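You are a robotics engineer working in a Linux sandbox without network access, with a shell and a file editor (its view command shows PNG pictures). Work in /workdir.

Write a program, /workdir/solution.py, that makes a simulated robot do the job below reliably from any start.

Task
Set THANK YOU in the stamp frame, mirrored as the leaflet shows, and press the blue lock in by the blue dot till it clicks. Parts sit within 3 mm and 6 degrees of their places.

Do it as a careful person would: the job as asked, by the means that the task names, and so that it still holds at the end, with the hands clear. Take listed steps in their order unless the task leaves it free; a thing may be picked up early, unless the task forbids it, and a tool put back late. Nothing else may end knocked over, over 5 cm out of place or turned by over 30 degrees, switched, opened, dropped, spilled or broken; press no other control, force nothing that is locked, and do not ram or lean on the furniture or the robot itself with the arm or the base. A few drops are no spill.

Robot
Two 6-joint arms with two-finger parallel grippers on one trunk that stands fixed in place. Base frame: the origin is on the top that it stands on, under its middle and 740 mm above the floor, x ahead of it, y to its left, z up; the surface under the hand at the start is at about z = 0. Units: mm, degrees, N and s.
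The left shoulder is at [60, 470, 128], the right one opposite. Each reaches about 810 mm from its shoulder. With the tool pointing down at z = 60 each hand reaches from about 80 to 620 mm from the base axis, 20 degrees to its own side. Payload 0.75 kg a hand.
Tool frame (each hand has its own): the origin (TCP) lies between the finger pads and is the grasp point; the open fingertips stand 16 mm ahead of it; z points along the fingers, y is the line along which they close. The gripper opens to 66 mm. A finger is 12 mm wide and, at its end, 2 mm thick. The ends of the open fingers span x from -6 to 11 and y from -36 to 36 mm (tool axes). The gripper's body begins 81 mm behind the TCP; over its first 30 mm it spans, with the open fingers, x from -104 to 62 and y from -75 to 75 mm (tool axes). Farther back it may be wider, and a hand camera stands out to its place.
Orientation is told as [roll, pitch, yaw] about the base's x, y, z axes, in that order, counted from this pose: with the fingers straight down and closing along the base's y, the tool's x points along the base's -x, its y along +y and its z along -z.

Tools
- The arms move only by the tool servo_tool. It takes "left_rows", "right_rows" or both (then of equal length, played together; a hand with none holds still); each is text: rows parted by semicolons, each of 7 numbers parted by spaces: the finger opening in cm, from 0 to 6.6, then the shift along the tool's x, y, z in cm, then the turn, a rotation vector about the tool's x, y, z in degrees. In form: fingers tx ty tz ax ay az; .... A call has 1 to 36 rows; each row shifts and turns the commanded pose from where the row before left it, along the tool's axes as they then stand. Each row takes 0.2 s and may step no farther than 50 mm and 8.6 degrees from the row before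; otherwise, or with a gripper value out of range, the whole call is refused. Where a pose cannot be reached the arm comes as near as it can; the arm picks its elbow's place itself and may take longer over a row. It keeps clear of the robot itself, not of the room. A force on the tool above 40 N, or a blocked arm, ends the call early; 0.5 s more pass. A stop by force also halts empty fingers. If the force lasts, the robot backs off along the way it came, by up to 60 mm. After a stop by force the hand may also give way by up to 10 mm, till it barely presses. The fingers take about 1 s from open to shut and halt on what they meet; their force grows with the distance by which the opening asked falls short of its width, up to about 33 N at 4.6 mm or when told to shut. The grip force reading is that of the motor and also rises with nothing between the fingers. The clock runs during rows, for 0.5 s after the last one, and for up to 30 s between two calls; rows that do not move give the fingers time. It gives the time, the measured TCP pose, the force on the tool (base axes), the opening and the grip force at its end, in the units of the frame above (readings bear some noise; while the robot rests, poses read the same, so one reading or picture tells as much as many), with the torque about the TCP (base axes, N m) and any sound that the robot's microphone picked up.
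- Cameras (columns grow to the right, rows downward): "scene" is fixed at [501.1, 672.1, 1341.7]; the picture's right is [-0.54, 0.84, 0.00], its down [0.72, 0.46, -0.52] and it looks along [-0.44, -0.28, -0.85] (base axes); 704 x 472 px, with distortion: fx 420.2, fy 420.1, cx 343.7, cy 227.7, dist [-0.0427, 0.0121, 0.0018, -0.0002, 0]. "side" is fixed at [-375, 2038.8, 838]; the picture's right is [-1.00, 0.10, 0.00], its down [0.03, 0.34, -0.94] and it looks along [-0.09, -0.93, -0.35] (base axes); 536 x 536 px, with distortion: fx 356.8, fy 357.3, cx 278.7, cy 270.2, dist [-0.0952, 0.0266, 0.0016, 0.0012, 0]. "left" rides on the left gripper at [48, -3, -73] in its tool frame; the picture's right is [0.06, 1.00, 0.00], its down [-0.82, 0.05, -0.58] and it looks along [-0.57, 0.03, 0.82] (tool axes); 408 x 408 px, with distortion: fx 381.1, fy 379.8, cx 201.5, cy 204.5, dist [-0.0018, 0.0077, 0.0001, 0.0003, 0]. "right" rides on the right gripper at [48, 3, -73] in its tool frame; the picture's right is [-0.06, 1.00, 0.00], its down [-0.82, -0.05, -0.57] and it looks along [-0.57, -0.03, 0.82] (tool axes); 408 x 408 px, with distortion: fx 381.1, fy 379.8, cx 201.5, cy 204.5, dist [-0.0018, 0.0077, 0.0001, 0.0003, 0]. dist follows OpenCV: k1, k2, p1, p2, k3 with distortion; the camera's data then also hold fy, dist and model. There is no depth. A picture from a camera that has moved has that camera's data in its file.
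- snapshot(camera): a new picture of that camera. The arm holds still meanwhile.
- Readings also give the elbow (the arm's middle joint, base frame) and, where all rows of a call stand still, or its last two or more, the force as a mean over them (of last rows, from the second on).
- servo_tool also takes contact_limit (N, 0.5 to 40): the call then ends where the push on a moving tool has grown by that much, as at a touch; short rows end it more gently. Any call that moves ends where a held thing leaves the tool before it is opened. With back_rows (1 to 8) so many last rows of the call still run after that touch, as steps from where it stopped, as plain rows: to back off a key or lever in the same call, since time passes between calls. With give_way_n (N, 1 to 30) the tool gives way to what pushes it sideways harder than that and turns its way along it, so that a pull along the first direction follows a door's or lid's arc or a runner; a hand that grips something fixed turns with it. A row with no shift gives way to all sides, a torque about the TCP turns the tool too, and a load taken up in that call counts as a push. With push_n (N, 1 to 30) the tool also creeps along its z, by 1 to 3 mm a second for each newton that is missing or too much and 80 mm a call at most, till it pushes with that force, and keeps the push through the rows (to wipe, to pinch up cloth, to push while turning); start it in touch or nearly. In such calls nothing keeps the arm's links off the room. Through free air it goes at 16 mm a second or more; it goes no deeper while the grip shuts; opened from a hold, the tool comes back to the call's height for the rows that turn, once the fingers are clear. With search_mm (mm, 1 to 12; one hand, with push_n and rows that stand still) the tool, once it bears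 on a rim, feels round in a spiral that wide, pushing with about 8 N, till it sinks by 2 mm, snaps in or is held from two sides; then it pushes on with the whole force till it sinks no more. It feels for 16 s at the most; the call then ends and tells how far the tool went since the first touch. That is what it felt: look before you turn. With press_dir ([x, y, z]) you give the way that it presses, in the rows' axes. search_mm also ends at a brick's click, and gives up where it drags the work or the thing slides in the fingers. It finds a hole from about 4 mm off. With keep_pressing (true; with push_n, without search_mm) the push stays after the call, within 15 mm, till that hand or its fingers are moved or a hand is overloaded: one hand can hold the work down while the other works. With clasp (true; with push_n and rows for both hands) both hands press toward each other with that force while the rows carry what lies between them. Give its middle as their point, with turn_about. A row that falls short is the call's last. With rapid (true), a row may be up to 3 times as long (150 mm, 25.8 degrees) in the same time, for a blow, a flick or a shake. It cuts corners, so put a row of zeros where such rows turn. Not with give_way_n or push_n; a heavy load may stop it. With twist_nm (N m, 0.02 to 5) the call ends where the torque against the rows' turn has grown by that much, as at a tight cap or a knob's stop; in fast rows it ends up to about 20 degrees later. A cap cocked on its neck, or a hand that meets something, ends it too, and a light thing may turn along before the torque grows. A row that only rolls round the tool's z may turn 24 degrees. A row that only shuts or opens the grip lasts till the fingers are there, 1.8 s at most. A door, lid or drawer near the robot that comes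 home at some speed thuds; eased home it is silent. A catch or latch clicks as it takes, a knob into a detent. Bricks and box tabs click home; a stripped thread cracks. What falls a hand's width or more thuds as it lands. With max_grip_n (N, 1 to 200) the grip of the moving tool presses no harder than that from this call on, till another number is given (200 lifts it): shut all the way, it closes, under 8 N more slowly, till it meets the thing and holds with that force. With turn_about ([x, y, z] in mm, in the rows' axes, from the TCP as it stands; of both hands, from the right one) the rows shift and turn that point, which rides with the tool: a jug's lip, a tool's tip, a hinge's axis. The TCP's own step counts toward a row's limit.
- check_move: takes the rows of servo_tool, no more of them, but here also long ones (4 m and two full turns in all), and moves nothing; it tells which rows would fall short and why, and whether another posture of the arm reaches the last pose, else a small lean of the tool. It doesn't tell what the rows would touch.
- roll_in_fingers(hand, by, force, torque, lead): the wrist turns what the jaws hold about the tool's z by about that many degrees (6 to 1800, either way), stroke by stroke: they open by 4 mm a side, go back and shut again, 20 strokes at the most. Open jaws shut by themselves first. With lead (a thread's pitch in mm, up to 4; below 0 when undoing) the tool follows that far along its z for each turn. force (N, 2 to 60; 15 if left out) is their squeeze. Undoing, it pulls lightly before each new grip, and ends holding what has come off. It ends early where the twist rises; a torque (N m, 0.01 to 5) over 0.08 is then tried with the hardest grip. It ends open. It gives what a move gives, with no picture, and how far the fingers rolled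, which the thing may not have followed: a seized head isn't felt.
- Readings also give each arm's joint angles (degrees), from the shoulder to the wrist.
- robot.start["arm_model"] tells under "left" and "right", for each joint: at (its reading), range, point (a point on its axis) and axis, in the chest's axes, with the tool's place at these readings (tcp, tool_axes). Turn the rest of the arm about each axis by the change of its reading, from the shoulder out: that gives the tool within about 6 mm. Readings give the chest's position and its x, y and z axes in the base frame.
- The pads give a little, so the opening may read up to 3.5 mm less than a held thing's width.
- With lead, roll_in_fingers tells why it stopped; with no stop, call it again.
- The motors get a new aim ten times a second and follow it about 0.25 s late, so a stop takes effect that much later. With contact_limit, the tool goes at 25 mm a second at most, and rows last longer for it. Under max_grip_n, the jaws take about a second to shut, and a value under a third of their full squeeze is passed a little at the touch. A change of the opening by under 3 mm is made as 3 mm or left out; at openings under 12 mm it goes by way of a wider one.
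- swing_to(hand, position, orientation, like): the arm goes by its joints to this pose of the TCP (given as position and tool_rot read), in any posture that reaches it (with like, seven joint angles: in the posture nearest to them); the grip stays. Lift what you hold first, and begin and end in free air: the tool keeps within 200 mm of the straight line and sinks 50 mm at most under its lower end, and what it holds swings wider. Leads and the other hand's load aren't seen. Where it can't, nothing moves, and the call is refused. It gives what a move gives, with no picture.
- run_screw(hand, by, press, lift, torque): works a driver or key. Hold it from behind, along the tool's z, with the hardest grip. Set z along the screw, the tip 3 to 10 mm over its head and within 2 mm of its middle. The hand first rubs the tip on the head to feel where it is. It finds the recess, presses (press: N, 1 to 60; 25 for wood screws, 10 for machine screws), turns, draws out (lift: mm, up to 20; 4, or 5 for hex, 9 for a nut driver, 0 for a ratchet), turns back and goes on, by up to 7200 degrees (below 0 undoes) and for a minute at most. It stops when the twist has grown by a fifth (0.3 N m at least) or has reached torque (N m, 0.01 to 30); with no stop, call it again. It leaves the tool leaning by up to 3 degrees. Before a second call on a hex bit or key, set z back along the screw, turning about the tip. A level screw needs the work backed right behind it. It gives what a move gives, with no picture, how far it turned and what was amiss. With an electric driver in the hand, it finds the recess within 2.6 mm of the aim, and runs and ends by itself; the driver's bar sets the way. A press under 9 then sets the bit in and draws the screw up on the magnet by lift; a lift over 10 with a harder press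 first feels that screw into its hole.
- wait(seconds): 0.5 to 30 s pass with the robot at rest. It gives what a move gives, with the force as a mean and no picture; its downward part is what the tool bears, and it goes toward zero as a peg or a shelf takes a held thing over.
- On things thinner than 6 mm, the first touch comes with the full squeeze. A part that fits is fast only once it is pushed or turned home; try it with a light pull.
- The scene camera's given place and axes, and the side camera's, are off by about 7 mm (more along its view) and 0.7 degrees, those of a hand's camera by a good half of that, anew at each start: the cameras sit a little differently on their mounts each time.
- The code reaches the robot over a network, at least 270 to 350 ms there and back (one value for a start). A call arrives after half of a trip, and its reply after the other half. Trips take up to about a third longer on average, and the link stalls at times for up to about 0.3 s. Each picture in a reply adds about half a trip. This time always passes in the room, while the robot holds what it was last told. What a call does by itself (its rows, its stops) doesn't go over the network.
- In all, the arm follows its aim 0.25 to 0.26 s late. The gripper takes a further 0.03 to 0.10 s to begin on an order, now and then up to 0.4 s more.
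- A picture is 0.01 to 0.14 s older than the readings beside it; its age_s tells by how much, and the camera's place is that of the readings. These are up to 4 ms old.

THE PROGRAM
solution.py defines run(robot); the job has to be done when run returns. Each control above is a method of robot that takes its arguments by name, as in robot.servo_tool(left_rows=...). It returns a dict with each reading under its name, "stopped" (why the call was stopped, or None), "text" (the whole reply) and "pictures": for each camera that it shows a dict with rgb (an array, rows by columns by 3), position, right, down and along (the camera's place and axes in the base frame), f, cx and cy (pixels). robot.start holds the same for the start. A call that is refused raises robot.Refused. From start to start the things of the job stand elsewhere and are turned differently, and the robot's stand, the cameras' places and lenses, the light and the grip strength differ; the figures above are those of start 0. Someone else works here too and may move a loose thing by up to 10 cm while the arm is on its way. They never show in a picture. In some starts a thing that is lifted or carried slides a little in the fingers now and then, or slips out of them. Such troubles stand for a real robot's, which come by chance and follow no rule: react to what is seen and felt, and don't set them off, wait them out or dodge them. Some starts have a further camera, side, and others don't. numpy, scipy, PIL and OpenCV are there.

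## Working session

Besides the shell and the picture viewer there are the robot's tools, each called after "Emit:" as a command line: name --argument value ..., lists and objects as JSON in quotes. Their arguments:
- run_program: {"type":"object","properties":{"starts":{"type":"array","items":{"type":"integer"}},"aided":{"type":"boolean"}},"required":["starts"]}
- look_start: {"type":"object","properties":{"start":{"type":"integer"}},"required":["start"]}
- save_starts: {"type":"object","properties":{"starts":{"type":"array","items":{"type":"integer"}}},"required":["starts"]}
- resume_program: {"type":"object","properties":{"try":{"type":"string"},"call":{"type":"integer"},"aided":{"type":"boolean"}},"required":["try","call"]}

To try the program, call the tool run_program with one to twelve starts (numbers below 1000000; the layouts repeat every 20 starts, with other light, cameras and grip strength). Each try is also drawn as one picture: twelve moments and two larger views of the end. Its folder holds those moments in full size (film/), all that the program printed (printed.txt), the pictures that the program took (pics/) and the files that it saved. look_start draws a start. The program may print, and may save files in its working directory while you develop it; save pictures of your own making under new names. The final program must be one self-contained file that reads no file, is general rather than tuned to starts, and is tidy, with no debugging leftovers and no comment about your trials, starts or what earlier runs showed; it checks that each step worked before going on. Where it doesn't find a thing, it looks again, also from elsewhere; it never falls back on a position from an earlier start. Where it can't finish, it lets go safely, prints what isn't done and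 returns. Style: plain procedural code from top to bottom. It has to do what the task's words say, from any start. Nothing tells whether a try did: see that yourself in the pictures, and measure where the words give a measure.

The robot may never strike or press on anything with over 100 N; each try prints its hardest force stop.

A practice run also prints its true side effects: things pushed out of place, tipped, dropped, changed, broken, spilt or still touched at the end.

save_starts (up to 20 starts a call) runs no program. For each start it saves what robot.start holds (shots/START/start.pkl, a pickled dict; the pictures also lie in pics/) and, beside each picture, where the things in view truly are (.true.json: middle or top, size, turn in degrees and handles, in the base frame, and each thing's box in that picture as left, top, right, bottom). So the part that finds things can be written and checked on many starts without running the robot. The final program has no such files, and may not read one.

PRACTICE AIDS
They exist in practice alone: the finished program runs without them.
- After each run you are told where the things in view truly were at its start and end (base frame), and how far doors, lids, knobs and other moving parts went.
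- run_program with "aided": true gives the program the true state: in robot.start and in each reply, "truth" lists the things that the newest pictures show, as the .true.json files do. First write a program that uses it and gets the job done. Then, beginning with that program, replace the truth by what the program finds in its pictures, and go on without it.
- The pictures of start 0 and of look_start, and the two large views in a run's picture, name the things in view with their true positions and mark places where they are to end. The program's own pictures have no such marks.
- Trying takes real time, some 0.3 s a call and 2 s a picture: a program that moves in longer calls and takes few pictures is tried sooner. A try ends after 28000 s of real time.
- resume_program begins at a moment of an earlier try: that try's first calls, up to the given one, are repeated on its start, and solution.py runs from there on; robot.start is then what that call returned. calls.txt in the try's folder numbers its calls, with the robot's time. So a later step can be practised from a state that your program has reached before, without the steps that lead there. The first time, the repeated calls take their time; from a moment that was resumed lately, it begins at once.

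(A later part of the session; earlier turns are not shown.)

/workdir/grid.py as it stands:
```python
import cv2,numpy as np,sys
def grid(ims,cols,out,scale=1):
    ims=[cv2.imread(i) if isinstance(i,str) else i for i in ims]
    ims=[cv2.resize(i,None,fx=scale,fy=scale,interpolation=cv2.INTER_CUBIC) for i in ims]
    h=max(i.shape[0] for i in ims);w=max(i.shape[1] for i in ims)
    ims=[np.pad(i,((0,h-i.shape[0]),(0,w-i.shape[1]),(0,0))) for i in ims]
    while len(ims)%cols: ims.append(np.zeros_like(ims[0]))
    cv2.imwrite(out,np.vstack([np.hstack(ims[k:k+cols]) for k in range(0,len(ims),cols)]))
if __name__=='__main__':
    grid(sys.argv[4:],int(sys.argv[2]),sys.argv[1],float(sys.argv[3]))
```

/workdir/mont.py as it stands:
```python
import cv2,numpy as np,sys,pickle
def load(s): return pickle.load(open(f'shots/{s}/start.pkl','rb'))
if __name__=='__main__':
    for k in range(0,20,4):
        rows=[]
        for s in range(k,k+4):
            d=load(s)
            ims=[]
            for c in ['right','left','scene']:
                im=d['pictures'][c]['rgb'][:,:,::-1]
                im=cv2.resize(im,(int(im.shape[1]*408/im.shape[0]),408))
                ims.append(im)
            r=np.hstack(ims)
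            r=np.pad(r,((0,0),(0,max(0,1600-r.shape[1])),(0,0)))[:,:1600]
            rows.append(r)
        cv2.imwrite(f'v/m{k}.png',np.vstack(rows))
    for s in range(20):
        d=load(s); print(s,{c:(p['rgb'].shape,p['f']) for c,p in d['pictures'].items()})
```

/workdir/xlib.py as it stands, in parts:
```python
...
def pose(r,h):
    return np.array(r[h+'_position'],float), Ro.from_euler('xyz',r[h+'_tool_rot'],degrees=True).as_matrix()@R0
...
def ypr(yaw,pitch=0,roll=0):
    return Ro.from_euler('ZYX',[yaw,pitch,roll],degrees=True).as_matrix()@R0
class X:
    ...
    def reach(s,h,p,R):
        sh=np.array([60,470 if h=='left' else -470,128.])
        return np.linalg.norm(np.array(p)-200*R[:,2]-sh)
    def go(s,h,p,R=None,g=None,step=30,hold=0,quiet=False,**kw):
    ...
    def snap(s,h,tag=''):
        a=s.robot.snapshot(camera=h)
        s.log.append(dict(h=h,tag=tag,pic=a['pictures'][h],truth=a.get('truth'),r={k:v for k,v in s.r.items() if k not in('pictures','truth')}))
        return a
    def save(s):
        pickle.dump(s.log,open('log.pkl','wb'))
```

View /workdir/v/a.png

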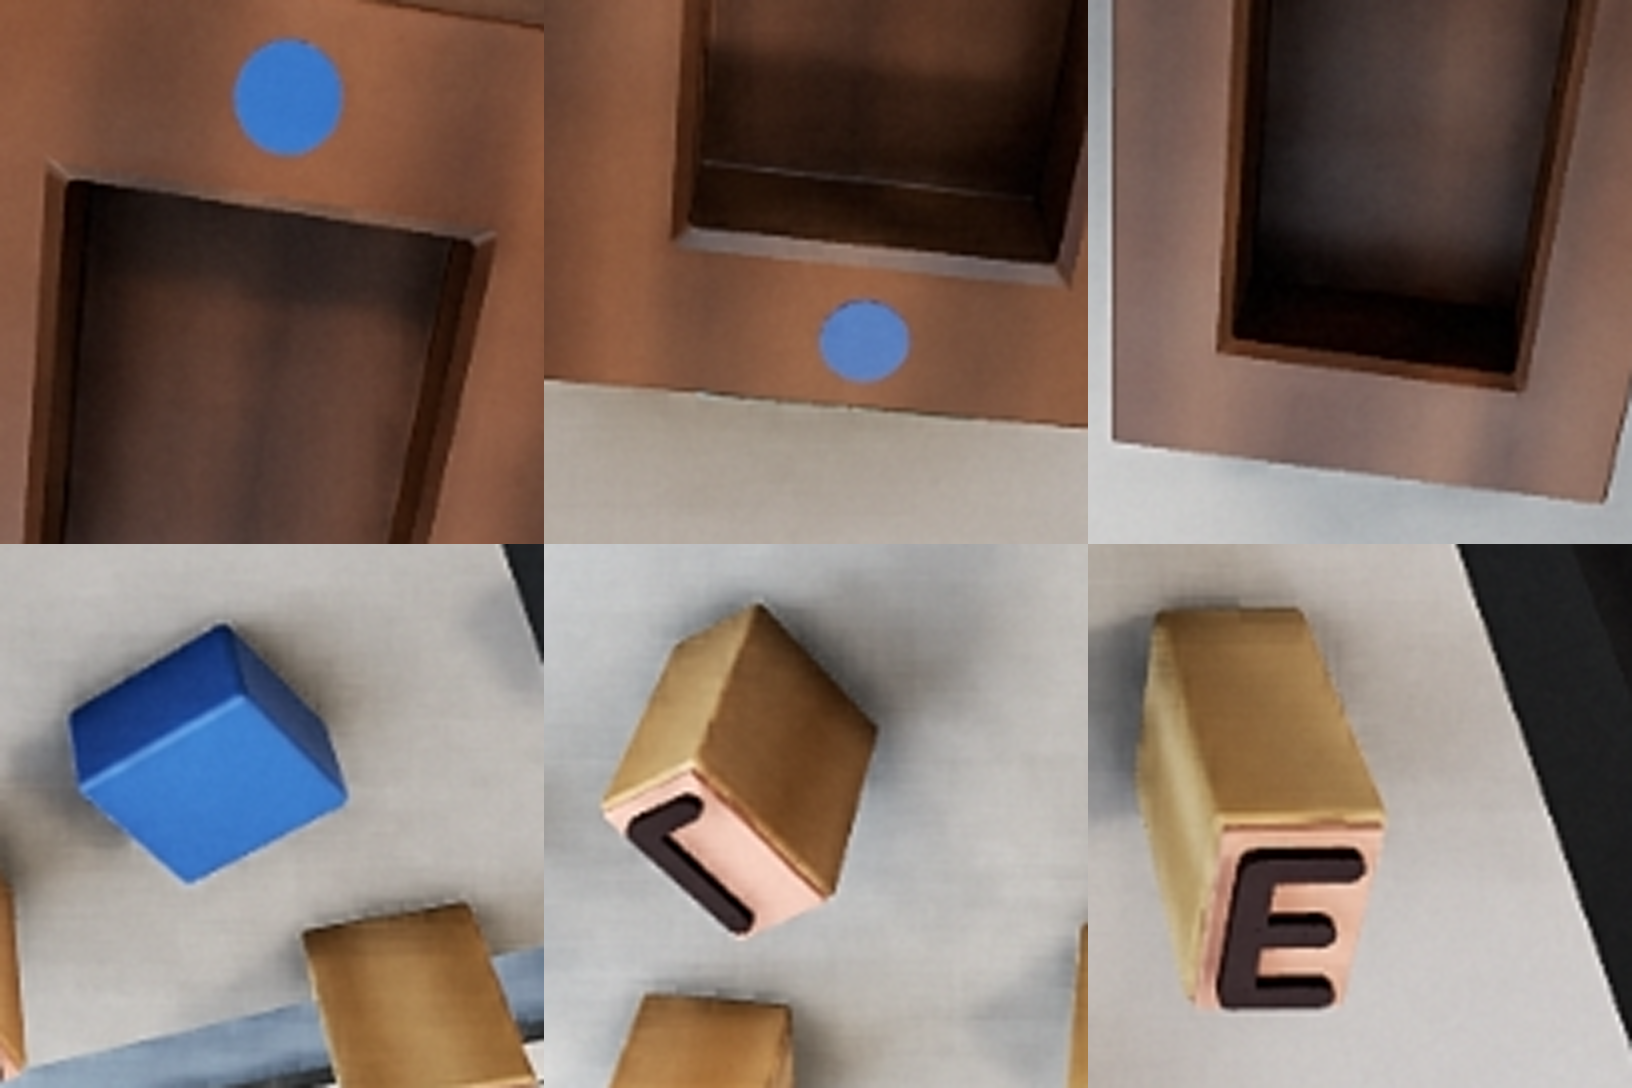

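View /workdir/v/b.png

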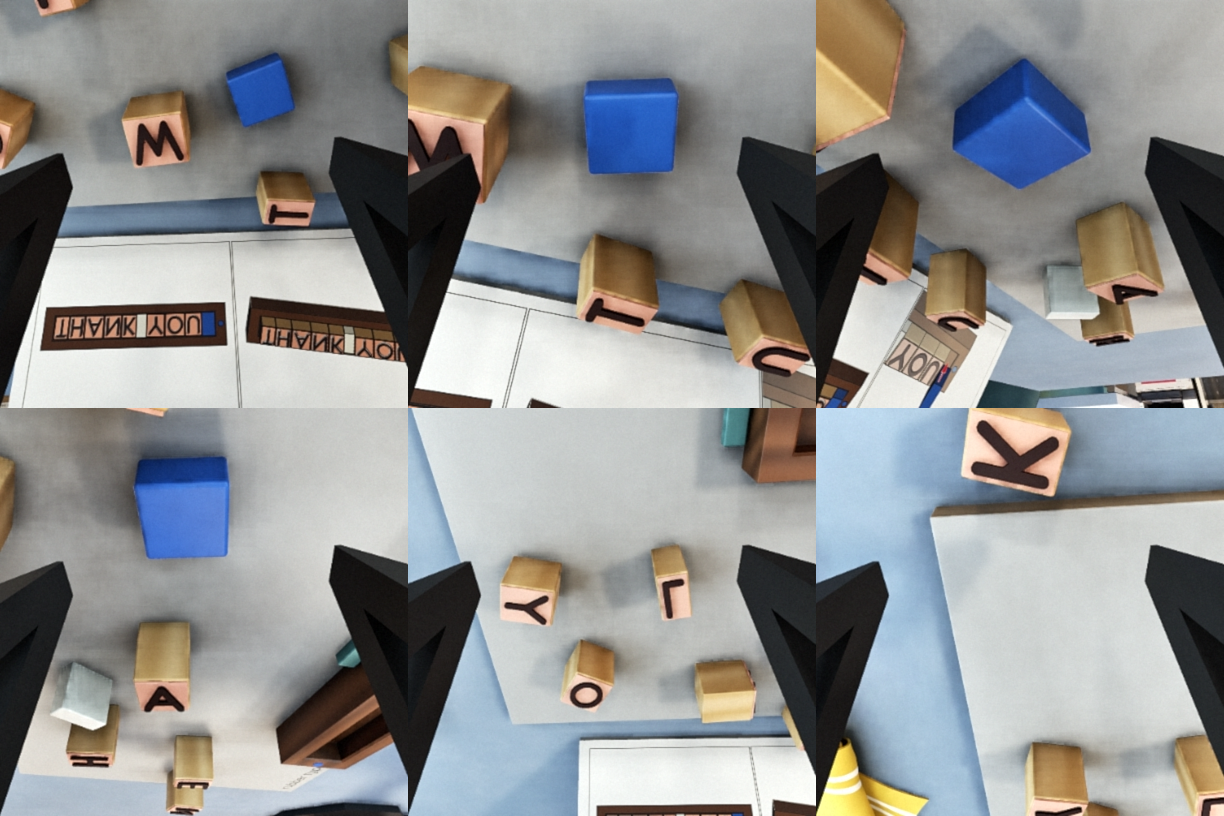

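```bash
cd /workdir; python - <<'E'
import pickle,cv2,numpy as np
from grid import grid
from mont import load
ims=[]
for s in range(4,20):
    d=load(s)
    ims+= [d['pictures'][c]['rgb'][:,:,::-1] for c in ('right','left')]
grid(ims,8,'v/a.png',0.6)
E
```

```text
(no output)
```

View /workdir/v/a.png

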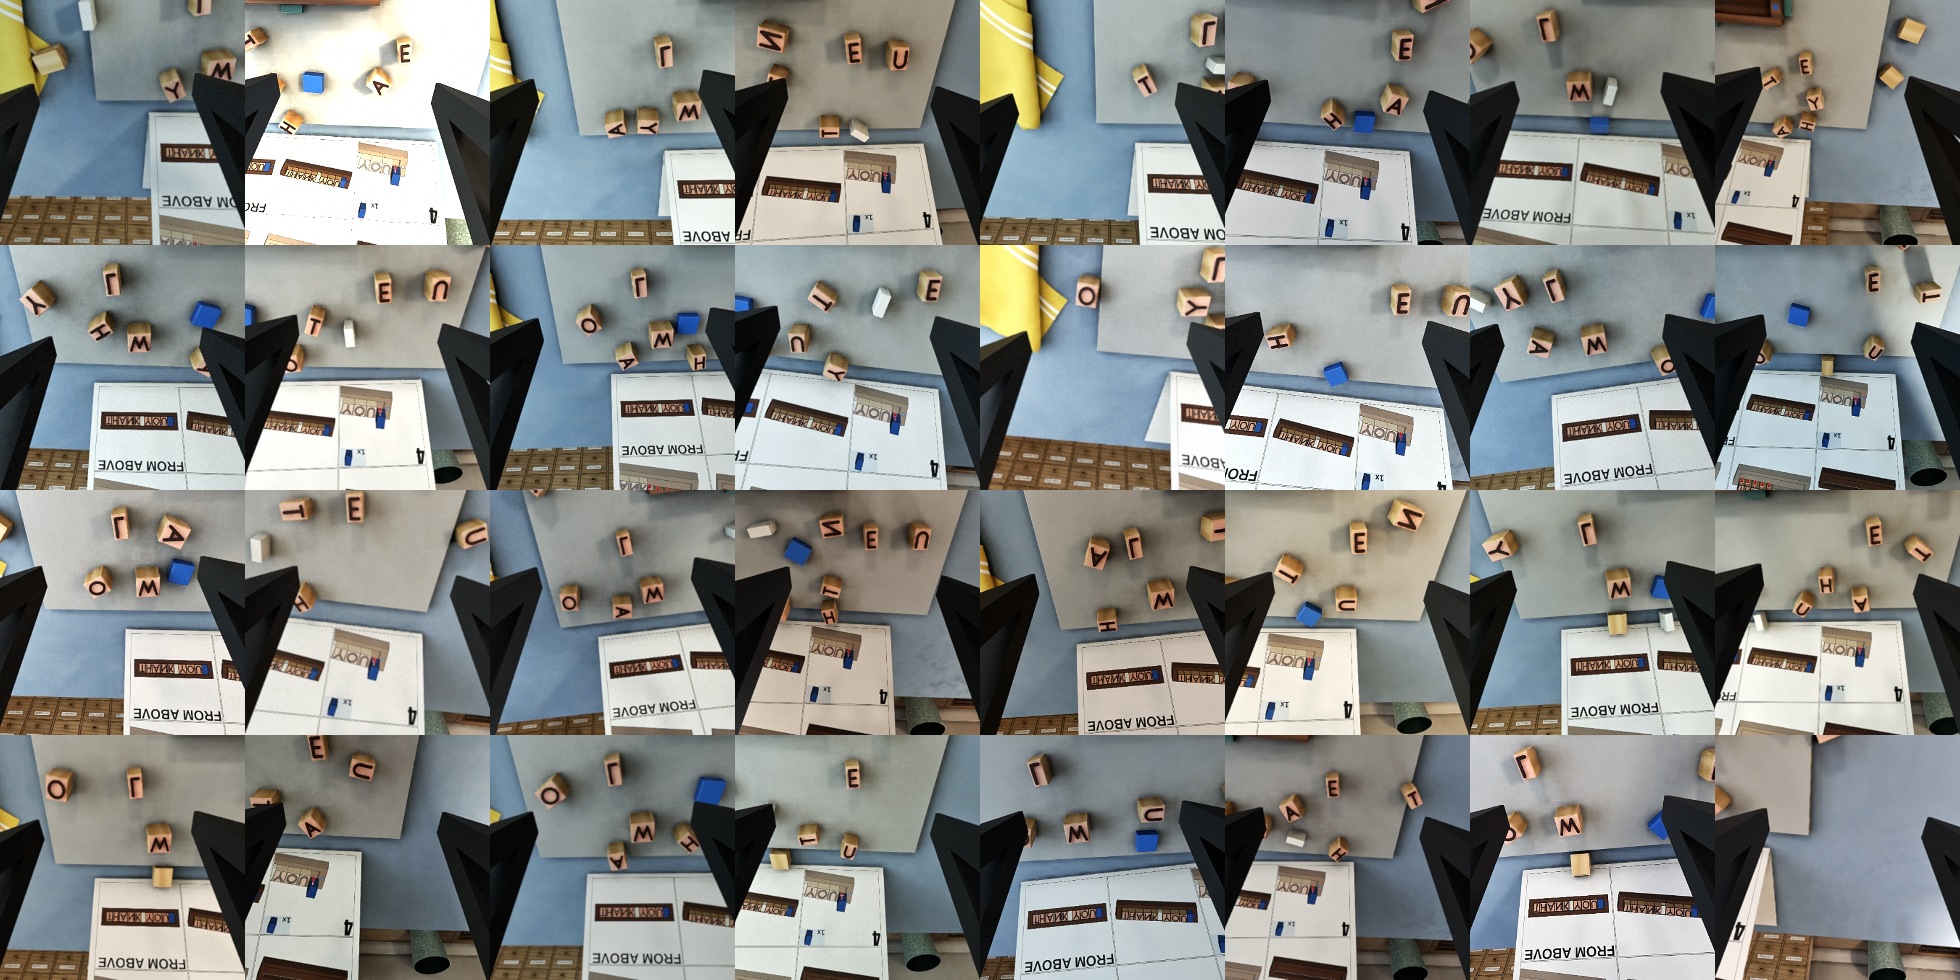

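```bash
cd /workdir
python - <<'E'
import pickle,numpy as np
from xlib import *
from mont import load
L=pickle.load(open('runs/003_start0/log.pkl','rb'))
print(L[13]['truth'])
for s in range(8):
    d=load(s)
    for h in('left','right'):
        p,R=pose(d,h);c=d['pictures'][h]
        Rc=np.array([c['right'],c['down'],c['along']]).T
        print(s,h,(R.T@(c['position']-p)).round(1),(R.T@Rc).T.round(3).tolist(),c['cx'],c['cy'],c['dist'][:2])
E
```

```text
[{'name': 'letter u block', 'centre': [494.0, 59.0, 29.0], 'size': [21.0, 28.0, 35.0], 'yaw': -6.0, 'tilt': 0, 'foot_top_z': [12.0, 47.0]}, {'name': 'letter o block', 'centre': [428.0, -172.0, 29.0], 'size': [25.0, 28.0, 35.0], 'yaw': -119.0, 'tilt': 0, 'foot_top_z': [12.0, 47.0]}, {'name': 'letter y block', 'centre': [361.0, -197.0, 29.0], 'size': [23.0, 28.0, 35.0], 'yaw': -13.0, 'tilt': 0, 'foot_top_z': [12.0, 47.0]}, {'name': 'spacer block', 'centre': [445.0, 99.0, 26.0], 'size': [12.0, 28.0, 28.0], 'yaw': 57.0, 'tilt': 0, 'foot_top_z': [12.0, 40.0]}, {'name': 'letter k block', 'centre': [191.0, -207.0, 17.0], 'size': [19.0, 28.0, 35.0], 'yaw': -16.0, 'tilt': 0, 'foot_top_z': [0.0, 35.0]}, {'name': 'letter n block', 'centre': [346.0, 259.0, 29.0], 'size': [22.0, 28.0, 35.0], 'yaw': 82.0, 'tilt': 0, 'foot_top_z': [12.0, 47.0]}, {'name': 'letter a block', 'centre': [409.0, 53.0, 29.0], 'size': [24.0, 28.0, 35.0], 'yaw': -164.0, 'tilt': 0, 'foot_top_z': [12.0, 47.0]}, {'name': 'letter h block', 'centre': [435.0, 145.0, 29.0], 'size': [20.0, 28.0, 35.0], 'yaw': -82.0, 'tilt': 0, 'foot_top_z': [12.0, 47.0]}, {'name': 'letter t block', 'centre': [485.0, -15.0, 29.0], 'size': [18.0, 28.0, 35.0], 'yaw': 173.0, 'tilt': 0, 'foot_top_z': [12.0, 47.0]}, {'name': 'type lock', 'centre': [421.0, -30.0, 20.0], 'size': [16.0, 28.0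, 29.0], 'yaw': 109.0, 'tilt': 90, 'foot_top_z': [12.0, 28.0]}, {'name': 'letter e block', 'centre': [360.0, 180.0, 29.0], 'size': [17.0, 28.0, 35.0], 'yaw': -82.0, 'tilt': 0, 'foot_top_z': [12.0, 47.0]}, {'name': 'stamp frame', 'centre': [280.0, 30.0, 25.0], 'size': [230.0, 52.0, 26.0], 'yaw': -90.0, 'tilt': 0, 'foot_top_z': [12.0, 38.0]}, {'name': 'yellow tea towel', 'centre': [363.0, -392.0, 8.0], 'corners': [[426.0, -476.0, 5.0], [499.0, -327.0, 22.0], [216.0, -310.0, 14.0], [213.0, -478.0, 1.0]], 'top_z': 43.0, 'own_corners': [[211.0, -347.0, 1.0], [213.0, -478.0, 1.0], [258.0, -437.0, 6.0], [424.0, -284.0, 1.0]], 'lies_open': 0.35}, {'name': 'type board', 'centre': [355.0, 30.0, 10.0], 'size': [540.0, 280.0, 19.0], 'yaw': -90.0, 'tilt': 0, 'foot_top_z': [0.0, 19.0]}, {'name': 'letter l block', 'centre': [360.0, -120.0, 29.0], 'size': [16.0, 28.0, 35.0], 'yaw': -82.0, 'tilt': 0, 'foot_top_z': [12.0, 47.0]}, {'name': 'letter w block', 'centre': [435.0, -85.0, 29.0], 'size': [30.0, 28.0, 35.0], 'yaw': -86.0, 'tilt': 0, 'foot_top_z': [12.0, 47.0]}]
0 left [ 47.1  -3.5 -73.9] [[0.06, 0.998, -0.0], [-0.816, 0.049, -0.576], [-0.575, 0.035, 0.818]] 201.5 204.5 [-0.0018  0.0077]
0 right [ 47.4   3.2 -73.6] [[-0.059, 0.998, -0.001], [-0.817, -0.049, -0.574], [-0.573, -0.033, 0.819]] 201.5 204.5 [-0.0018  0.0077]
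1 left [ 47.   -2.4 -73.9] [[0.058, 0.998, 0.001], [-0.818, 0.048, -0.574], [-0.573, 0.032, 0.819]] 201.5 204.5 [-0.0018  0.0077]
1 right [ 47.8   3.2 -73.5] [[-0.06, 0.998, 0.001], [-0.818, -0.049, -0.574], [-0.573, -0.036, 0.819]] 201.5 204.5 [-0.0018  0.0077]
2 left [ 48.2  -3.2 -73.9] [[0.059, 0.998, -0.0], [-0.817, 0.048, -0.574], [-0.573, 0.034, 0.819]] 201.5 204.5 [-0.0018  0.0077]
2 right [ 47.5   2.9 -73.7] [[-0.06, 0.998, 0.001], [-0.817, -0.049, -0.575], [-0.574, -0.035, 0.818]] 201.5 204.5 [-0.0018  0.0077]
3 left [ 47.1  -3.7 -74.4] [[0.059, 0.998, 0.002], [-0.816, 0.049, -0.575], [-0.575, 0.033, 0.818]] 201.5 204.5 [-0.0018  0.0077]
3 right [ 47.4   3.4 -73.8] [[-0.06, 0.998, 0.0], [-0.816, -0.049, -0.575], [-0.574, -0.035, 0.818]] 201.5 204.5 [-0.0018  0.0077]
4 left [ 47.2  -3.8 -74.5] [[0.059, 0.998, -0.001], [-0.818, 0.048, -0.574], [-0.573, 0.035, 0.819]] 201.5 204.5 [-0.0018  0.0077]
4 right [ 47.6   3.3 -73.4] [[-0.06, 0.998, -0.001], [-0.817, -0.05, -0.574], [-0.573, -0.034, 0.819]] 201.5 204.5 [-0.0018  0.0077]
5 left [ 47.2  -2.2 -74.2] [[0.06, 0.998, 0.001], [-0.816, 0.049, -0.575], [-0.574, 0.033, 0.818]] 201.5 204.5 [-0.0018  0.0077]
5 right [ 48.3   3.1 -73.6] [[-0.06, 0.998, 0.001], [-0.817, -0.048, -0.575], [-0.574, -0.036, 0.818]] 201.5 204.5 [-0.0018  0.0077]
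6 left [ 47.6  -3.8 -74.4] [[0.059, 0.998, 0.001], [-0.816, 0.049, -0.576], [-0.575, 0.033, 0.817]] 201.5 204.5 [-0.0018  0.0077]
6 right [ 47.3   3.3 -73.9] [[-0.06, 0.998, 0.001], [-0.816, -0.049, -0.576], [-0.575, -0.035, 0.817]] 201.5 204.5 [-0.0018  0.0077]
7 left [ 48.2  -3.1 -73.9] [[0.061, 0.998, -0.0], [-0.817, 0.049, -0.575], [-0.574, 0.035, 0.818]] 201.5 204.5 [-0.0018  0.0077]
7 right [ 47.5   2.6 -73.7] [[-0.06, 0.998, -0.0], [-0.817, -0.049, -0.575], [-0.574, -0.034, 0.818]] 201.5 204.5 [-0.0018  0.0077]
```

```bash
cd /workdir; cat > dev.py <<'E'
import numpy as np,cv2,json,pickle,itertools,glob
from scipy.spatial.transform import Rotation as Ro
from scipy.optimize import least_squares
from xlib import pose
def T(R=np.eye(3),p=np.zeros(3)):
    M=np.eye(4);M[:3,:3]=R;M[:3,3]=p;return M
def exp6(v): return T(Ro.from_rotvec(v[3:]).as_matrix(),v[:3])
def camT(c): 
    R=np.array([c['right'],c['down'],c['along']]).T
    u,_,vt=np.linalg.svd(R); return T(u@vt,c['position'])
def proj(c,Tc,P):
    q=(P-Tc[:3,3])@Tc[:3,:3]; z=np.maximum(q[...,2],1)
    return np.stack([c['f']*q[...,0]/z+c['cx'],c['fy']*q[...,1]/z+c['cy']],-1)
SG=np.array(list(itertools.product([-1,1],repeat=3)))/2
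def thingT(t): return T(Ro.from_euler('z',t['yaw'],degrees=True).as_matrix(),t['centre'])
def corners(t):
    M=thingT(t); return (SG*t['size'])@M[:3,:3].T+M[:3,3]
def load(s): return pickle.load(open(f'shots/{s}/start.pkl','rb'))
E
python - <<'E'
from dev import *
for s in range(20):
    d=load(s)
    for h in('left','right'):
        c=d['pictures'][h]; th=[t for t in json.load(open(f'shots/{s}/pics/000_{h}.true.json'))['things'] if 'box' in t and ('block' in t['name']) and t['tilt']==0]
        if len(th)<3: continue
        Tc=camT(c); p,R=pose(d,h)
        def res(v):
            Tt=T(np.eye(3),p+v[:3])@T(Ro.from_rotvec(v[3:]).as_matrix())@T(np.eye(3),-p)@Tc
            o=[]
            for t in th:
                u=proj(c,Tt,corners(t)); b=np.clip(np.r_[u.min(0),u.max(0)],0,407); o+=list(b-t['box'])
            return np.r_[o,v[:3]*0.03]
        f=least_squares(res,np.zeros(6),loss='soft_l1',x_scale=[1,1,1,.005,.005,.005])
        print(s,h,len(th),f.x[:3].round(1),np.degrees(f.x[3:]).round(1),np.median(abs(f.fun)).round(2),d[h+'_joint angles'])
E
```

```text
0 left 6 [9.5 9.8 2.6] [-0.8  4.9  2.7] 0.51 [54.1, 29.7, 0.0, 47.2, 0.1, 104.0, 53.9]
0 right 4 [3.3 4.1 0.7] [-1.1  1.7 -0.2] 0.53 [40.6, 7.6, 0.0, 80.1, 0.0, 92.9, 40.5]
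1 left 7 [ 5.7 -0.5  2. ] [ 0.8  1.8 -1.2] 0.58 [49.0, -1.7, 0.0, 79.5, -0.1, 102.8, 49.0]
1 right 5 [0.5 0.  7.3] [-1.9  0.7  1.5] 0.69 [53.5, 25.8, 0.0, 53.6, 0.0, 101.4, 53.4]
2 left 7 [0.8 1.5 7.2] [-0.8  3.2 -1.1] 0.86 [50.6, 9.8, 0.0, 77.4, -0.1, 93.5, 50.5]
2 right 4 [16.1 -2.7  9.5] [-0.6  3.   2. ] 0.29 [51.8, 16.9, 0.0, 67.3, 0.1, 96.6, 51.8]
3 left 4 [-4.  -3.3  7.1] [-0.3  4.   0.9] 0.42 [49.3, 0.9, 0.0, 81.9, 0.0, 97.7, 49.2]
3 right 8 [2.3 7.4 7.4] [ 0.4 -1.5 -0.9] 0.53 [55.0, 34.9, 0.0, 38.3, 0.1, 107.7, 54.9]
4 left 5 [ 0.1 -0.3  9.8] [-1.8  4.2 -2.1] 0.69 [51.4, 16.2, 0.0, 60.6, 0.0, 103.9, 51.3]
4 right 4 [ 3.1 10.2  1.2] [-2.8 -2.1  1.8] 0.39 [41.2, 10.2, 0.0, 76.8, 0.1, 93.7, 41.2]
5 left 6 [8.2 7.6 5.1] [ 4.5  0.6 -0.3] 0.36 [50.6, 9.7, 0.0, 77.4, 0.0, 93.6, 50.5]
5 right 4 [14.7 -4.6  4.9] [-2.4  2.5  0.2] 0.23 [50.3, 7.6, 0.0, 80.1, 0.0, 92.9, 50.2]
6 left 5 [11.6  4.4  2.7] [-0.2  3.7  3.2] 0.51 [52.6, 21.1, 0.0, 61.0, 0.0, 98.7, 52.5]
6 right 5 [6.6 3.8 1. ] [-3.3  4.2  2.5] 0.71 [40.0, 4.9, 0.0, 83.6, 0.0, 92.1, 39.8]
7 left 5 [10.8 -0.4 25.2] [0.2 3.8 0.7] 0.46 [48.9, -2.9, 0.0, 77.8, 0.0, 105.8, 48.8]
7 right 4 [ 6.7 -5.2  8.2] [-0.9  2.2  4.3] 0.57 [54.7, 33.6, 0.0, 40.4, 0.0, 106.8, 54.6]
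8 left 6 [ 9.9  8.2 12.6] [-1.   0.1 -1.5] 0.73 [50.7, 10.6, 0.0, 76.2, 0.0, 93.9, 50.6]
8 right 5 [ 2.9 -2.1  8.4] [-0.4  0.1  4.7] 0.63 [52.7, 21.3, 0.0, 60.7, 0.1, 98.8, 52.6]
9 left 6 [10.1  3.2  7.1] [-0.8  1.9  5. ] 0.93 [53.3, 25.0, 0.0, 54.8, 0.1, 100.9, 53.2]
9 right 5 [12.5 -0.5  1.2] [1.1 0.2 1.7] 0.37 [50.4, 9.8, 0.0, 71.1, 0.1, 99.7, 50.3]
10 left 3 [8.7 6.4 1. ] [-3.6  5.3  1.9] 0.45 [52.1, 18.7, 0.0, 64.7, 0.0, 97.4, 52.0]
10 right 4 [10.4  8.9  1.3] [-6.1 -1.1  6.5] 0.64 [39.8, 4.2, 0.0, 84.5, 0.1, 91.9, 39.9]
11 left 5 [ 9.1 -6.6 12.9] [-1.9  1.1 -1.6] 0.9 [51.2, 15.0, 0.0, 60.9, 0.0, 104.8, 51.1]
11 right 6 [7.9 0.9 4.5] [ 5.4  2.7 -4.6] 0.42 [53.2, 24.0, 0.0, 56.3, 0.0, 100.4, 53.0]
12 left 5 [ 0.9 -7.5  1.6] [-1.8  2.3  3.6] 0.39 [41.1, 9.8, 0.0, 77.4, 0.0, 93.6, 41.0]
12 right 4 [10.4  2.8  5.9] [-1.5  0.8  3.1] 0.28 [52.2, 19.0, 0.0, 64.2, 0.1, 97.7, 52.1]
13 left 7 [ 2.  -1.6  4.7] [1.3 0.8 1.6] 0.46 [50.7, 11.6, 0.0, 68.4, 0.0, 100.7, 50.6]
13 right 6 [ 8.3 -1.3 12.2] [ 2.3  7.  -3.2] 0.57 [51.3, 14.3, 0.0, 64.9, -0.2, 101.4, 51.2]
14 left 5 [10.8 -2.2  1.7] [3.  1.2 2.2] 0.45 [50.7, 11.0, 0.0, 75.7, 0.0, 94.1, 50.6]
14 right 5 [4.  5.8 9.5] [-2.1  2.6 -3.6] 0.29 [50.8, 11.0, 0.0, 75.8, 0.1, 94.0, 50.8]
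15 left 6 [ 3.7 -3.   5.6] [-3.6  0.7 -5.4] 0.65 [50.9, 12.7, 0.0, 66.8, 0.1, 101.2, 50.8]
15 right 3 [7.8 0.3 9.5] [ 2.5  1.7 -1.1] 0.5 [52.0, 17.8, 0.0, 66.0, 0.0, 97.0, 51.9]
16 left 4 [ 9.8 -6.   8.5] [ 2.3 -0.2  0.7] 0.31 [39.5, 3.6, 0.0, 81.0, 0.0, 96.0, 39.4]
16 right 3 [5.1 1.2 6. ] [-0.2  2.2  3.9] 0.18 [51.3, 14.4, 0.0, 70.9, 0.0, 95.4, 51.2]
17 left 4 [15.5 -1.1  9.5] [2.7 0.4 1.4] 0.53 [50.1, 7.3, 0.0, 74.1, 0.0, 99.3, 50.0]
17 right 5 [10.  -0.1  6.4] [-0.7  1.2  1.5] 0.44 [52.1, 18.4, 0.0, 65.0, 0.0, 97.3, 52.0]
18 left 7 [12.   0.4  3.1] [1.3 2.5 1.8] 0.44 [49.6, 5.2, 0.0, 70.9, 0.0, 104.6, 49.6]
18 right 5 [9.4 8.4 7.9] [1.4 4.1 0.1] 0.65 [54.8, 33.6, 0.0, 40.3, 0.0, 106.8, 54.7]
19 right 4 [10.7 10.8  3.5] [-1.6  1.5 -2.9] 0.62 [55.2, 36.7, 0.0, 35.1, 0.1, 109.0, 55.1]
```

```bash
cd /workdir; cat >> xlib.py <<'E'
def clear(p,R,zmin=70):
    B=np.array([[x,y,z] for x in(-110,70) for y in(-78,78) for z in(-75,-160)]+[[x,y,16] for x in(-6,11) for y in(-36,36)],float)@R.T+p
    return B[:,2].min()>zmin and (B[:,0]-(515+B[:,2]*0.65)).max()<0
E
cat > e3.py <<'E'
def run(robot):
    x=X(robot); rng=np.random.default_rng(1)
    t0=time.time()
    for h,o,sg in (('left','right',1),('right','left',-1)):
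        x.go(o,[300,-330*sg,230],ypr(0),quiet=True)
        n=0; yaws=np.linspace(-190,70,22)*sg
        while n<22:
            tgt=np.array([rng.uniform(270,440),sg*rng.uniform(-60,200),20]); R=ypr(yaws[n]+rng.uniform(-15,15),rng.uniform(-20,35),rng.uniform(-15,15))
            al=R@np.array([-.574,0,.819]); p=tgt-al*rng.uniform(110,200)
            if x.reach(h,p,R)>590 or not clear(p,R,85) or x.reach(h,p,R)<300 or p[0]<170: continue
            r=x.go(h,p,R,quiet=True,step=40)
            a=x.snap(h); x.log[-1]['cmd']=x.cmd[h]
            n+=1
        x.go(h,[300,330*sg,230],ypr(-30*sg),quiet=True)
    print(time.time()-t0)
    x.save()
E
cat xlib.py e3.py > solution.py
```

```text
(no output)
```

Emit:
run_program --starts '[1,5,9]' --aided true

```text
start 1: the program ran to its end; ended at 94 s after 92 calls; force stops 0; side effects: none; picture: runs/004_start1/film.png
truly, at the start (base frame, mm): letter u block middle [383.0, 224.0, 29.0], turned -175.0 degrees; letter o block middle [446.0, -190.0, 29.0], turned 15.0 degrees; letter y block middle [492.0, -1.0, 29.0], turned 155.0 degrees; spacer block middle [362.0, 29.0, 26.0], turned 95.0 degrees; letter k block middle [203.0, -79.0, 17.0], turned -8.0 degrees; letter n block middle [285.0, 293.0, 29.0], turned 28.0 degrees; letter a block middle [418.0, 134.0, 29.0], turned 23.0 degrees; letter h block middle [446.0, 187.0, 29.0], turned -34.0 degrees; letter t block middle [494.0, 100.0, 29.0], turned 12.0 degrees; type lock middle [456.0, 46.0, 20.0], turned 22.0 degrees; letter l block middle [360.0, -120.0, 29.0], turned -82.0 degrees; letter w block middle [435.0, -85.0, 29.0], turned -86.0 degrees; stamp frame middle [280.0, 30.0, 25.0], turned -90.0 degrees; type board middle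 [355.0, 30.0, 10.0], turned -90.0 degrees; letter e block middle [360.0, 180.0, 29.0], turned -82.0 degrees; leaflet middle [625.0, 30.0, 133.0], turned -90.0 degrees
truly, at the end (base frame, mm): letter u block middle [383.0, 224.0, 29.0], turned -175.0 degrees; letter o block middle [446.0, -190.0, 29.0], turned 15.0 degrees; letter y block middle [492.0, -1.0, 29.0], turned 155.0 degrees; spacer block middle [362.0, 29.0, 26.0], turned 95.0 degrees; letter k block middle [203.0, -79.0, 17.0], turned -8.0 degrees; letter n block middle [285.0, 293.0, 29.0], turned 28.0 degrees; letter a block middle [418.0, 134.0, 29.0], turned 23.0 degrees; letter h block middle [446.0, 187.0, 29.0], turned -34.0 degrees; letter t block middle [494.0, 100.0, 29.0], turned 12.0 degrees; type lock middle [456.0, 46.0, 20.0], turned 22.0 degrees; letter e block middle [360.0, 180.0, 29.0], turned -82.0 degrees; leaflet middle [625.0, 30.0, 133.0], turned -90.0 degrees; type board middle [355.0, 30.0, 10.0], turned -90.0 degrees; stamp frame middle [280.0, 30.0, 25.0], turned -90.0 degrees; yellow tea towel middle [363.0, -392.0, 8.0], its own corners [[211.0, -347.0, 1.0], [213.0, -478.0, 1.0], [258.0, -437.0, 6.0], [424.0, -284.0, 1.0]], 35% lying open; letter w block middle [435.0, -85.0, 29.0], turned -86.0 degrees
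150.85542011260986

start 5: the program ran to its end; ended at 103 s after 92 calls; force stops 0; side effects: none; picture: runs/004_start5/film.png
truly, at the start (base frame, mm): letter u block middle [367.0, 235.0, 29.0], turned 93.0 degrees; letter o block middle [452.0, 51.0, 29.0], turned 38.0 degrees; letter y block middle [458.0, -136.0, 29.0], turned -5.0 degrees; spacer block middle [487.0, 196.0, 26.0], turned 144.0 degrees; letter k block middle [192.0, -115.0, 17.0], turned -164.0 degrees; letter n block middle [349.0, 90.0, 29.0], turned 167.0 degrees; letter a block middle [461.0, -180.0, 29.0], turned -168.0 degrees; letter h block middle [403.0, 86.0, 29.0], turned 70.0 degrees; letter t block middle [476.0, 151.0, 29.0], turned 180.0 degrees; type lock middle [433.0, -10.0, 20.0], turned 113.0 degrees; letter e block middle [360.0, 180.0, 29.0], turned -82.0 degrees; letter l block middle [360.0, -120.0, 29.0], turned -82.0 degrees; letter w block middle [435.0, -85.0, 29.0], turned -86.0 degrees; stamp frame middle [280.0, 30.0, 25.0], turned -90.0 degrees; type board middle [355.0, 30.0, 10.0], turned -90.0 degrees; yellow tea towel middle [363.0, -392.0, 8.0], its own corners [[211.0, -347.0, 1.0], [213.0, -478.0, 1.0], [258.0, -437.0, 6.0], [424.0, -284.0, 1.0]], 35% lying open
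truly, at the end (base frame, mm): letter u block middle [367.0, 235.0, 29.0], turned 93.0 degrees; letter o block middle [452.0, 51.0, 29.0], turned 38.0 degrees; letter y block middle [458.0, -136.0, 29.0], turned -5.0 degrees; spacer block middle [487.0, 196.0, 26.0], turned 144.0 degrees; letter k block middle [192.0, -115.0, 17.0], turned -164.0 degrees; letter n block middle [349.0, 90.0, 29.0], turned 167.0 degrees; letter a block middle [461.0, -180.0, 29.0], turned -168.0 degrees; letter h block middle [403.0, 86.0, 29.0], turned 70.0 degrees; letter t block middle [476.0, 151.0, 29.0], turned 180.0 degrees; type lock middle [433.0, -10.0, 20.0], turned 113.0 degrees; leaflet middle [645.0, 104.0, 133.0], turned -93.0 degrees; letter e block middle [360.0, 180.0, 29.0], turned -82.0 degrees; yellow tea towel middle [363.0, -392.0, 8.0], its own corners [[211.0, -347.0, 1.0], [213.0, -478.0, 1.0], [258.0, -437.0, 6.0], [424.0, -284.0, 1.0]], 35% lying open; type board middle [355.0, 30.0, 10.0], turned -90.0 degrees; letter w block middle [435.0, -85.0, 29.0], turned -86.0 degrees; stamp frame middle [280.0, 30.0, 25.0], turned -90.0 degrees
158.52575969696045

start 9: the program ran to its end; ended at 98 s after 92 calls; force stops 0; side effects: none; picture: runs/004_start9/film.png
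truly, at the start (base frame, mm): letter u block middle [450.0, 31.0, 29.0], turned -83.0 degrees; letter o block middle [409.0, -187.0, 29.0], turned -58.0 degrees; letter y block middle [490.0, 83.0, 29.0], turned -20.0 degrees; spacer block middle [388.0, 129.0, 26.0], turned 80.0 degrees; letter k block middle [247.0, -219.0, 29.0], turned -96.0 degrees; letter n block middle [283.0, 212.0, 29.0], turned 108.0 degrees; letter a block middle [471.0, -134.0, 29.0], turned 27.0 degrees; letter h block middle [477.0, -25.0, 29.0], turned -80.0 degrees; letter t block middle [390.0, 58.0, 29.0], turned -30.0 degrees; type lock middle [423.0, -46.0, 20.0], turned -93.0 degrees; letter e block middle [360.0, 180.0, 29.0], turned -82.0 degrees; stamp frame middle [280.0, 30.0, 25.0], turned -90.0 degrees; type board middle [355.0, 30.0, 10.0], turned -90.0 degrees; letter l block middle [360.0, -120.0, 29.0], turned -82.0 degrees; letter w block middle [435.0, -85.0, 29.0], turned -86.0 degrees; leaflet middle [623.0, 49.0, 133.0], turned -91.0 degrees
truly, at the end (base frame, mm): letter u block middle [450.0, 31.0, 29.0], turned -83.0 degrees; letter o block middle [409.0, -187.0, 29.0], turned -58.0 degrees; letter y block middle [490.0, 83.0, 29.0], turned -20.0 degrees; spacer block middle [388.0, 129.0, 26.0], turned 80.0 degrees; letter k block middle [247.0, -219.0, 29.0], turned -96.0 degrees; letter n block middle [283.0, 212.0, 29.0], turned 108.0 degrees; letter a block middle [471.0, -134.0, 29.0], turned 27.0 degrees; letter h block middle [477.0, -25.0, 29.0], turned -80.0 degrees; letter t block middle [390.0, 58.0, 29.0], turned -30.0 degrees; type lock middle [423.0, -46.0, 20.0], turned -93.0 degrees; leaflet middle [623.0, 49.0, 133.0], turned -91.0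 degrees; letter e block middle [360.0, 180.0, 29.0], turned -82.0 degrees; type board middle [355.0, 30.0, 10.0], turned -90.0 degrees; letter w block middle [435.0, -85.0, 29.0], turned -86.0 degrees; stamp frame middle [280.0, 30.0, 25.0], turned -90.0 degrees; letter l block middle [360.0, -120.0, 29.0], turned -82.0 degrees
151.53885674476624
```

```bash
cd /workdir; ls runs
```

```text
002_start0
003_start0
004_start1
004_start5
004_start9
```

```bash
cd /workdir; cat >> dev.py <<'E'
def box_edges(lo,hi):
    """12 edges with the normals of their two faces"""
    out=[];lo=np.array(lo,float);hi=np.array(hi,float)
    for a in range(3):
        b,c=(a+1)%3,(a+2)%3
        for sb in(-1,1):
            for sc in(-1,1):
                p=np.zeros(3);p[b]=hi[b] if sb>0 else lo[b];p[c]=hi[c] if sc>0 else lo[c]
                q=p.copy();p[a]=lo[a];q[a]=hi[a]
                out.append((p,q,np.eye(3)[b]*sb,np.eye(3)[c]*sc))
    return out
def feat(rgb):
    im=cv2.GaussianBlur(rgb.astype(np.float32),(0,0),0.7)
    l=np.log(im+12)
    return np.dstack([l.mean(2)*0.6,(l[...,0]-l[...,2]),(l[...,1]-(l[...,0]+l[...,2])/2)*1.5]).astype(np.float32)
def profiles(F,uv,n,L):
    o=np.arange(-L-1,L+2)
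    t=np.stack([-n[:,1],n[:,0]],1); pr=0
    for k in(-1.2,0,1.2):
        q=(uv+k*t)[:,None]+o[None,:,None]*n[:,None]
        pr=pr+cv2.remap(F,q[...,0].astype(np.float32),q[...,1].astype(np.float32),cv2.INTER_LINEAR,borderMode=cv2.BORDER_REPLICATE)/3
    return np.linalg.norm(pr[:,2:]-pr[:,:-2],axis=2)
def finger_mask(rgb):
    v=cv2.GaussianBlur(rgb,(0,0),1).astype(int); d=((v.max(2)<75)&(v[...,0]-v[...,2]<10)).astype(np.uint8)
    d=cv2.morphologyEx(d,cv2.MORPH_OPEN,np.ones((5,5)))
    n,l=cv2.connectedComponents(d); m=np.isin(l,[k for k in set(l[230:300,0])|set(l[230:300,-1]) if k])
    return cv2.dilate(m.astype(np.uint8),np.ones((11,11)))>0
def scene_samples(th,C):
    P=[];D=[];own=[];polys=[]
    for i,t in enumerate(th):
        nm=t['name']
        if 'towel' in nm or 'leaflet' in nm: continue
        M=thingT(t); s=np.array(t['size'])/2
        lo,hi=-s,s.copy()
        if nm=='type board': M[2,3]=6;lo[2]=-6;hi[2]=6
        elif nm=='type lock': continue
        elif t['tilt']!=0: continue
        elif 'letter' in nm: M[2,3]=t['foot_top_z'][0];lo[2]=0;hi[2]=33
        c=M[:3,:3].T@(C-M[:3,3])
        polys.append((i,(SG*(hi-lo)+(hi+lo)/2)@M[:3,:3].T+M[:3,3],nm))
        for p,q,n1,n2 in box_edges(lo,hi):
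            v1,v2=n1@(c-p)>0,n2@(c-p)>0
            if v1==v2: continue
            if p[2]==lo[2] and q[2]==lo[2] and nm in('type board','stamp frame'): continue
            k=int(np.linalg.norm(q-p)/(3 if nm!='type board' else 6))
            u=(np.arange(k)+.5)[:,None]/k
            P.append((p+u*(q-p))@M[:3,:3].T+M[:3,3]);D.append(np.tile(M[:3,:3]@(q-p)/np.linalg.norm(q-p),(k,1)));own+=[i]*k
    return np.vstack(P),np.vstack(D),np.array(own),polys
def true_cam(c,th,T0=None):
    rgb=c['rgb'];F=feat(rgb);fm=finger_mask(rgb)
    Tc=camT(c) if T0 is None else T0
    warm=cv2.GaussianBlur(np.clip((F[...,1]-np.median(F[...,1])-0.25)/0.2,0,1),(0,0),3)
    # coarse
    pts=[];sg=[]
    for t in th:
        if 'letter' in t['name'] or 'frame' in t['name']:
            M=thingT(t);s=np.array(t['size'])
            g=np.array([[a,b,0] for a in np.linspace(-.4,.4,3 if 'letter' in t['name'] else 15) for b in(-.4,0,.4)])*s
            pts.append(g@M[:3,:3].T+M[:3,3])
    pts=np.vstack(pts)
    a=np.radians(np.arange(-9,9.1,1.))
    G=np.array(list(itertools.product(a,a,a[::2])))
    Rs=Ro.from_rotvec(G).as_matrix()
    q=((pts-Tc[:3,3])@Tc[:3,:3]); q=q[q[:,2]>30]
    q=np.einsum('pi,kij->kpj',q,Rs)
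    u=(c['f']*q[...,0]/q[...,2]+c['cx']).round().astype(int);v=(c['fy']*q[...,1]/q[...,2]+c['cy']).round().astype(int)
    ok=(u>=0)&(u<408)&(v>=0)&(v<408);u=u.clip(0,407);v=v.clip(0,407)
    sc=(np.where(ok&~fm[v,u],warm[v,u]-0.4,0)).sum(1)-20*(G**2).sum(1)
    Tc=Tc@T(Rs[sc.argmax()])
    for sig in[12,12,9,9,6,6,4,4,3,2,2,1.5,1.5,1,1]:
        P,D,own,polys=scene_samples(th,Tc[:3,3])
        z=(P-Tc[:3,3])@Tc[:3,2]
        uv=proj(c,Tc,P);t=proj(c,Tc,P+D)-uv;t/=np.linalg.norm(t,axis=1)[:,None]+1e-9;n=np.stack([t[:,1],-t[:,0]],1)
        ok=(z>20)&(uv>3).all(1)&(uv<404).all(1)
        ok[ok]&=~fm[uv[ok,1].astype(int),uv[ok,0].astype(int)]
        for i,cs,nm in polys:
            if nm=='type board' or ((cs-Tc[:3,3])@Tc[:3,2]).min()<5: continue
            m=np.zeros((408,408),np.uint8);cv2.fillConvexPoly(m,cv2.convexHull(proj(c,Tc,cs).clip(-3000,3000).astype(np.int32)),1);m=cv2.dilate(m,np.ones((5,5)))
            ok[ok]&=~((m[uv[ok,1].astype(int),uv[ok,0].astype(int)]>0)&(own[ok]!=i))
        P,uv,n=P[ok],uv[ok],n[ok]
        if len(P)<20: return Tc,None,0
        L=int(2.5*sig+1);g=profiles(F,uv,n,L);o=np.arange(-L,L+1)
        g=np.minimum(g,1.0)**3*np.exp(-o**2/2/sig**2)
        w=g.sum(1);d=(g*o).sum(1)/(w+1e-9);w=w/(w+0.003)
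        J=np.stack([((proj(c,Tc@exp6(e*1e-4),P)-uv)*n).sum(1)/1e-4 for e in np.eye(6)],1)
        H=J.T@(J*w[:,None]);dx=np.linalg.solve(H+np.diag([1,1,1,1e4,1e4,1e4])*0.02*sig**2,J.T@(w*d))
        Tc=Tc@exp6(dx*1.3)
    return Tc,H,(w*(abs(d)<0.7)).mean()
def draw(c,Tc,th):
    im=cv2.resize(c['rgb'][:,:,::-1],None,fx=1,fy=1).copy()
    P,D,own,polys=scene_samples(th,Tc[:3,3]);P=P[(P-Tc[:3,3])@Tc[:3,2]>10]
    for u in proj(c,Tc,P):
        if (abs(u)<1000).all(): cv2.circle(im,(int(round(u[0])),int(round(u[1]))),0,(0,255,0),-1)
    return im
E
cat > calib1.py <<'E'
from dev import *
from grid import grid
import sys
for s in(1,5,9):
    L=pickle.load(open(f'runs/004_start{s}/log.pkl','rb'))
    th={}
    for l in L:
        for t in l['truth']: th[t['name']]=t
    th=list(th.values());ims=[]
    for l in L:
        Tc,H,q=true_cam(l['pic'],th);l['Tc']=Tc;l['H']=H;l['q']=q
        im=draw(l['pic'],Tc,th);cv2.putText(im,'%.2f'%q,(5,20),0,.7,(0,0,255),2);ims.append(im)
    print(s,[round(l['q'],2) for l in L])
    pickle.dump((L,th),open(f'cal{s}.pkl','wb'))
    if s==5: grid(ims[::4],4,'v/a.png')
E
time python calib1.py
```

```text
1 [np.float64(0.79), np.float64(0.81), np.float64(0.5), np.float64(0.46), np.float64(0.42), np.float64(0.34), np.float64(0.39), np.float64(0.76), np.float64(0.75), np.float64(0.78), np.float64(0.68), np.float64(0.71), np.float64(0.4), np.float64(0.65), np.float64(0.68), np.float64(0.64), np.float64(0.64), np.float64(0.75), np.float64(0.77), np.float64(0.78), np.float64(0.9), np.float64(0.72), np.float64(0.85), np.float64(0.86), np.float64(0.84), np.float64(0.87), np.float64(0.87), 0, 0, 0, 0, 0, 0, 0, 0, 0, 0, 0, np.float64(0.72), np.float64(0.18), 0, np.float64(0.54), np.float64(0.39), np.float64(0.3)]
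5 [np.float64(0.88), np.float64(0.87), np.float64(0.53), np.float64(0.53), np.float64(0.5), np.float64(0.49), np.float64(0.46), np.float64(0.73), np.float64(0.7), np.float64(0.63), np.float64(0.72), np.float64(0.71), np.float64(0.57), np.float64(0.58), np.float64(0.49), np.float64(0.65), np.float64(0.8), np.float64(0.83), np.float64(0.77), np.float64(0.74), np.float64(0.65), np.float64(0.45), np.float64(0.88), np.float64(0.86), np.float64(0.9), np.float64(0.9), np.float64(0.9), 0, 0, 0, 0, 0, 0, 0, 0, 0, 0, 0, np.float64(0.55), np.float64(0.22), 0, np.float64(0.39), np.float64(0.39), np.float64(0.38)]
9 [np.float64(0.83), np.float64(0.82), np.float64(0.82), np.float64(0.82), np.float64(0.81), np.float64(0.83), np.float64(0.47), np.float64(0.72), np.float64(0.74), np.float64(0.74), np.float64(0.55), np.float64(0.66), np.float64(0.56), np.float64(0.46), np.float64(0.69), np.float64(0.62), np.float64(0.72), np.float64(0.62), np.float64(0.7), np.float64(0.7), np.float64(0.93), np.float64(0.32), np.float64(0.81), np.float64(0.8), np.float64(0.78), np.float64(0.8), np.float64(0.64), np.float64(0.74), 0, np.float64(0.39), np.float64(0.38), np.float64(0.38), 0, 0, 0, 0, 0, np.float64(0.38), np.float64(0.36), np.float64(0.46), np.float64(0.25), np.float64(0.47), np.float64(0.34), np.float64(0.44)]
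real	0m18.813s
user	0m18.121s
sys	0m0.720s
```

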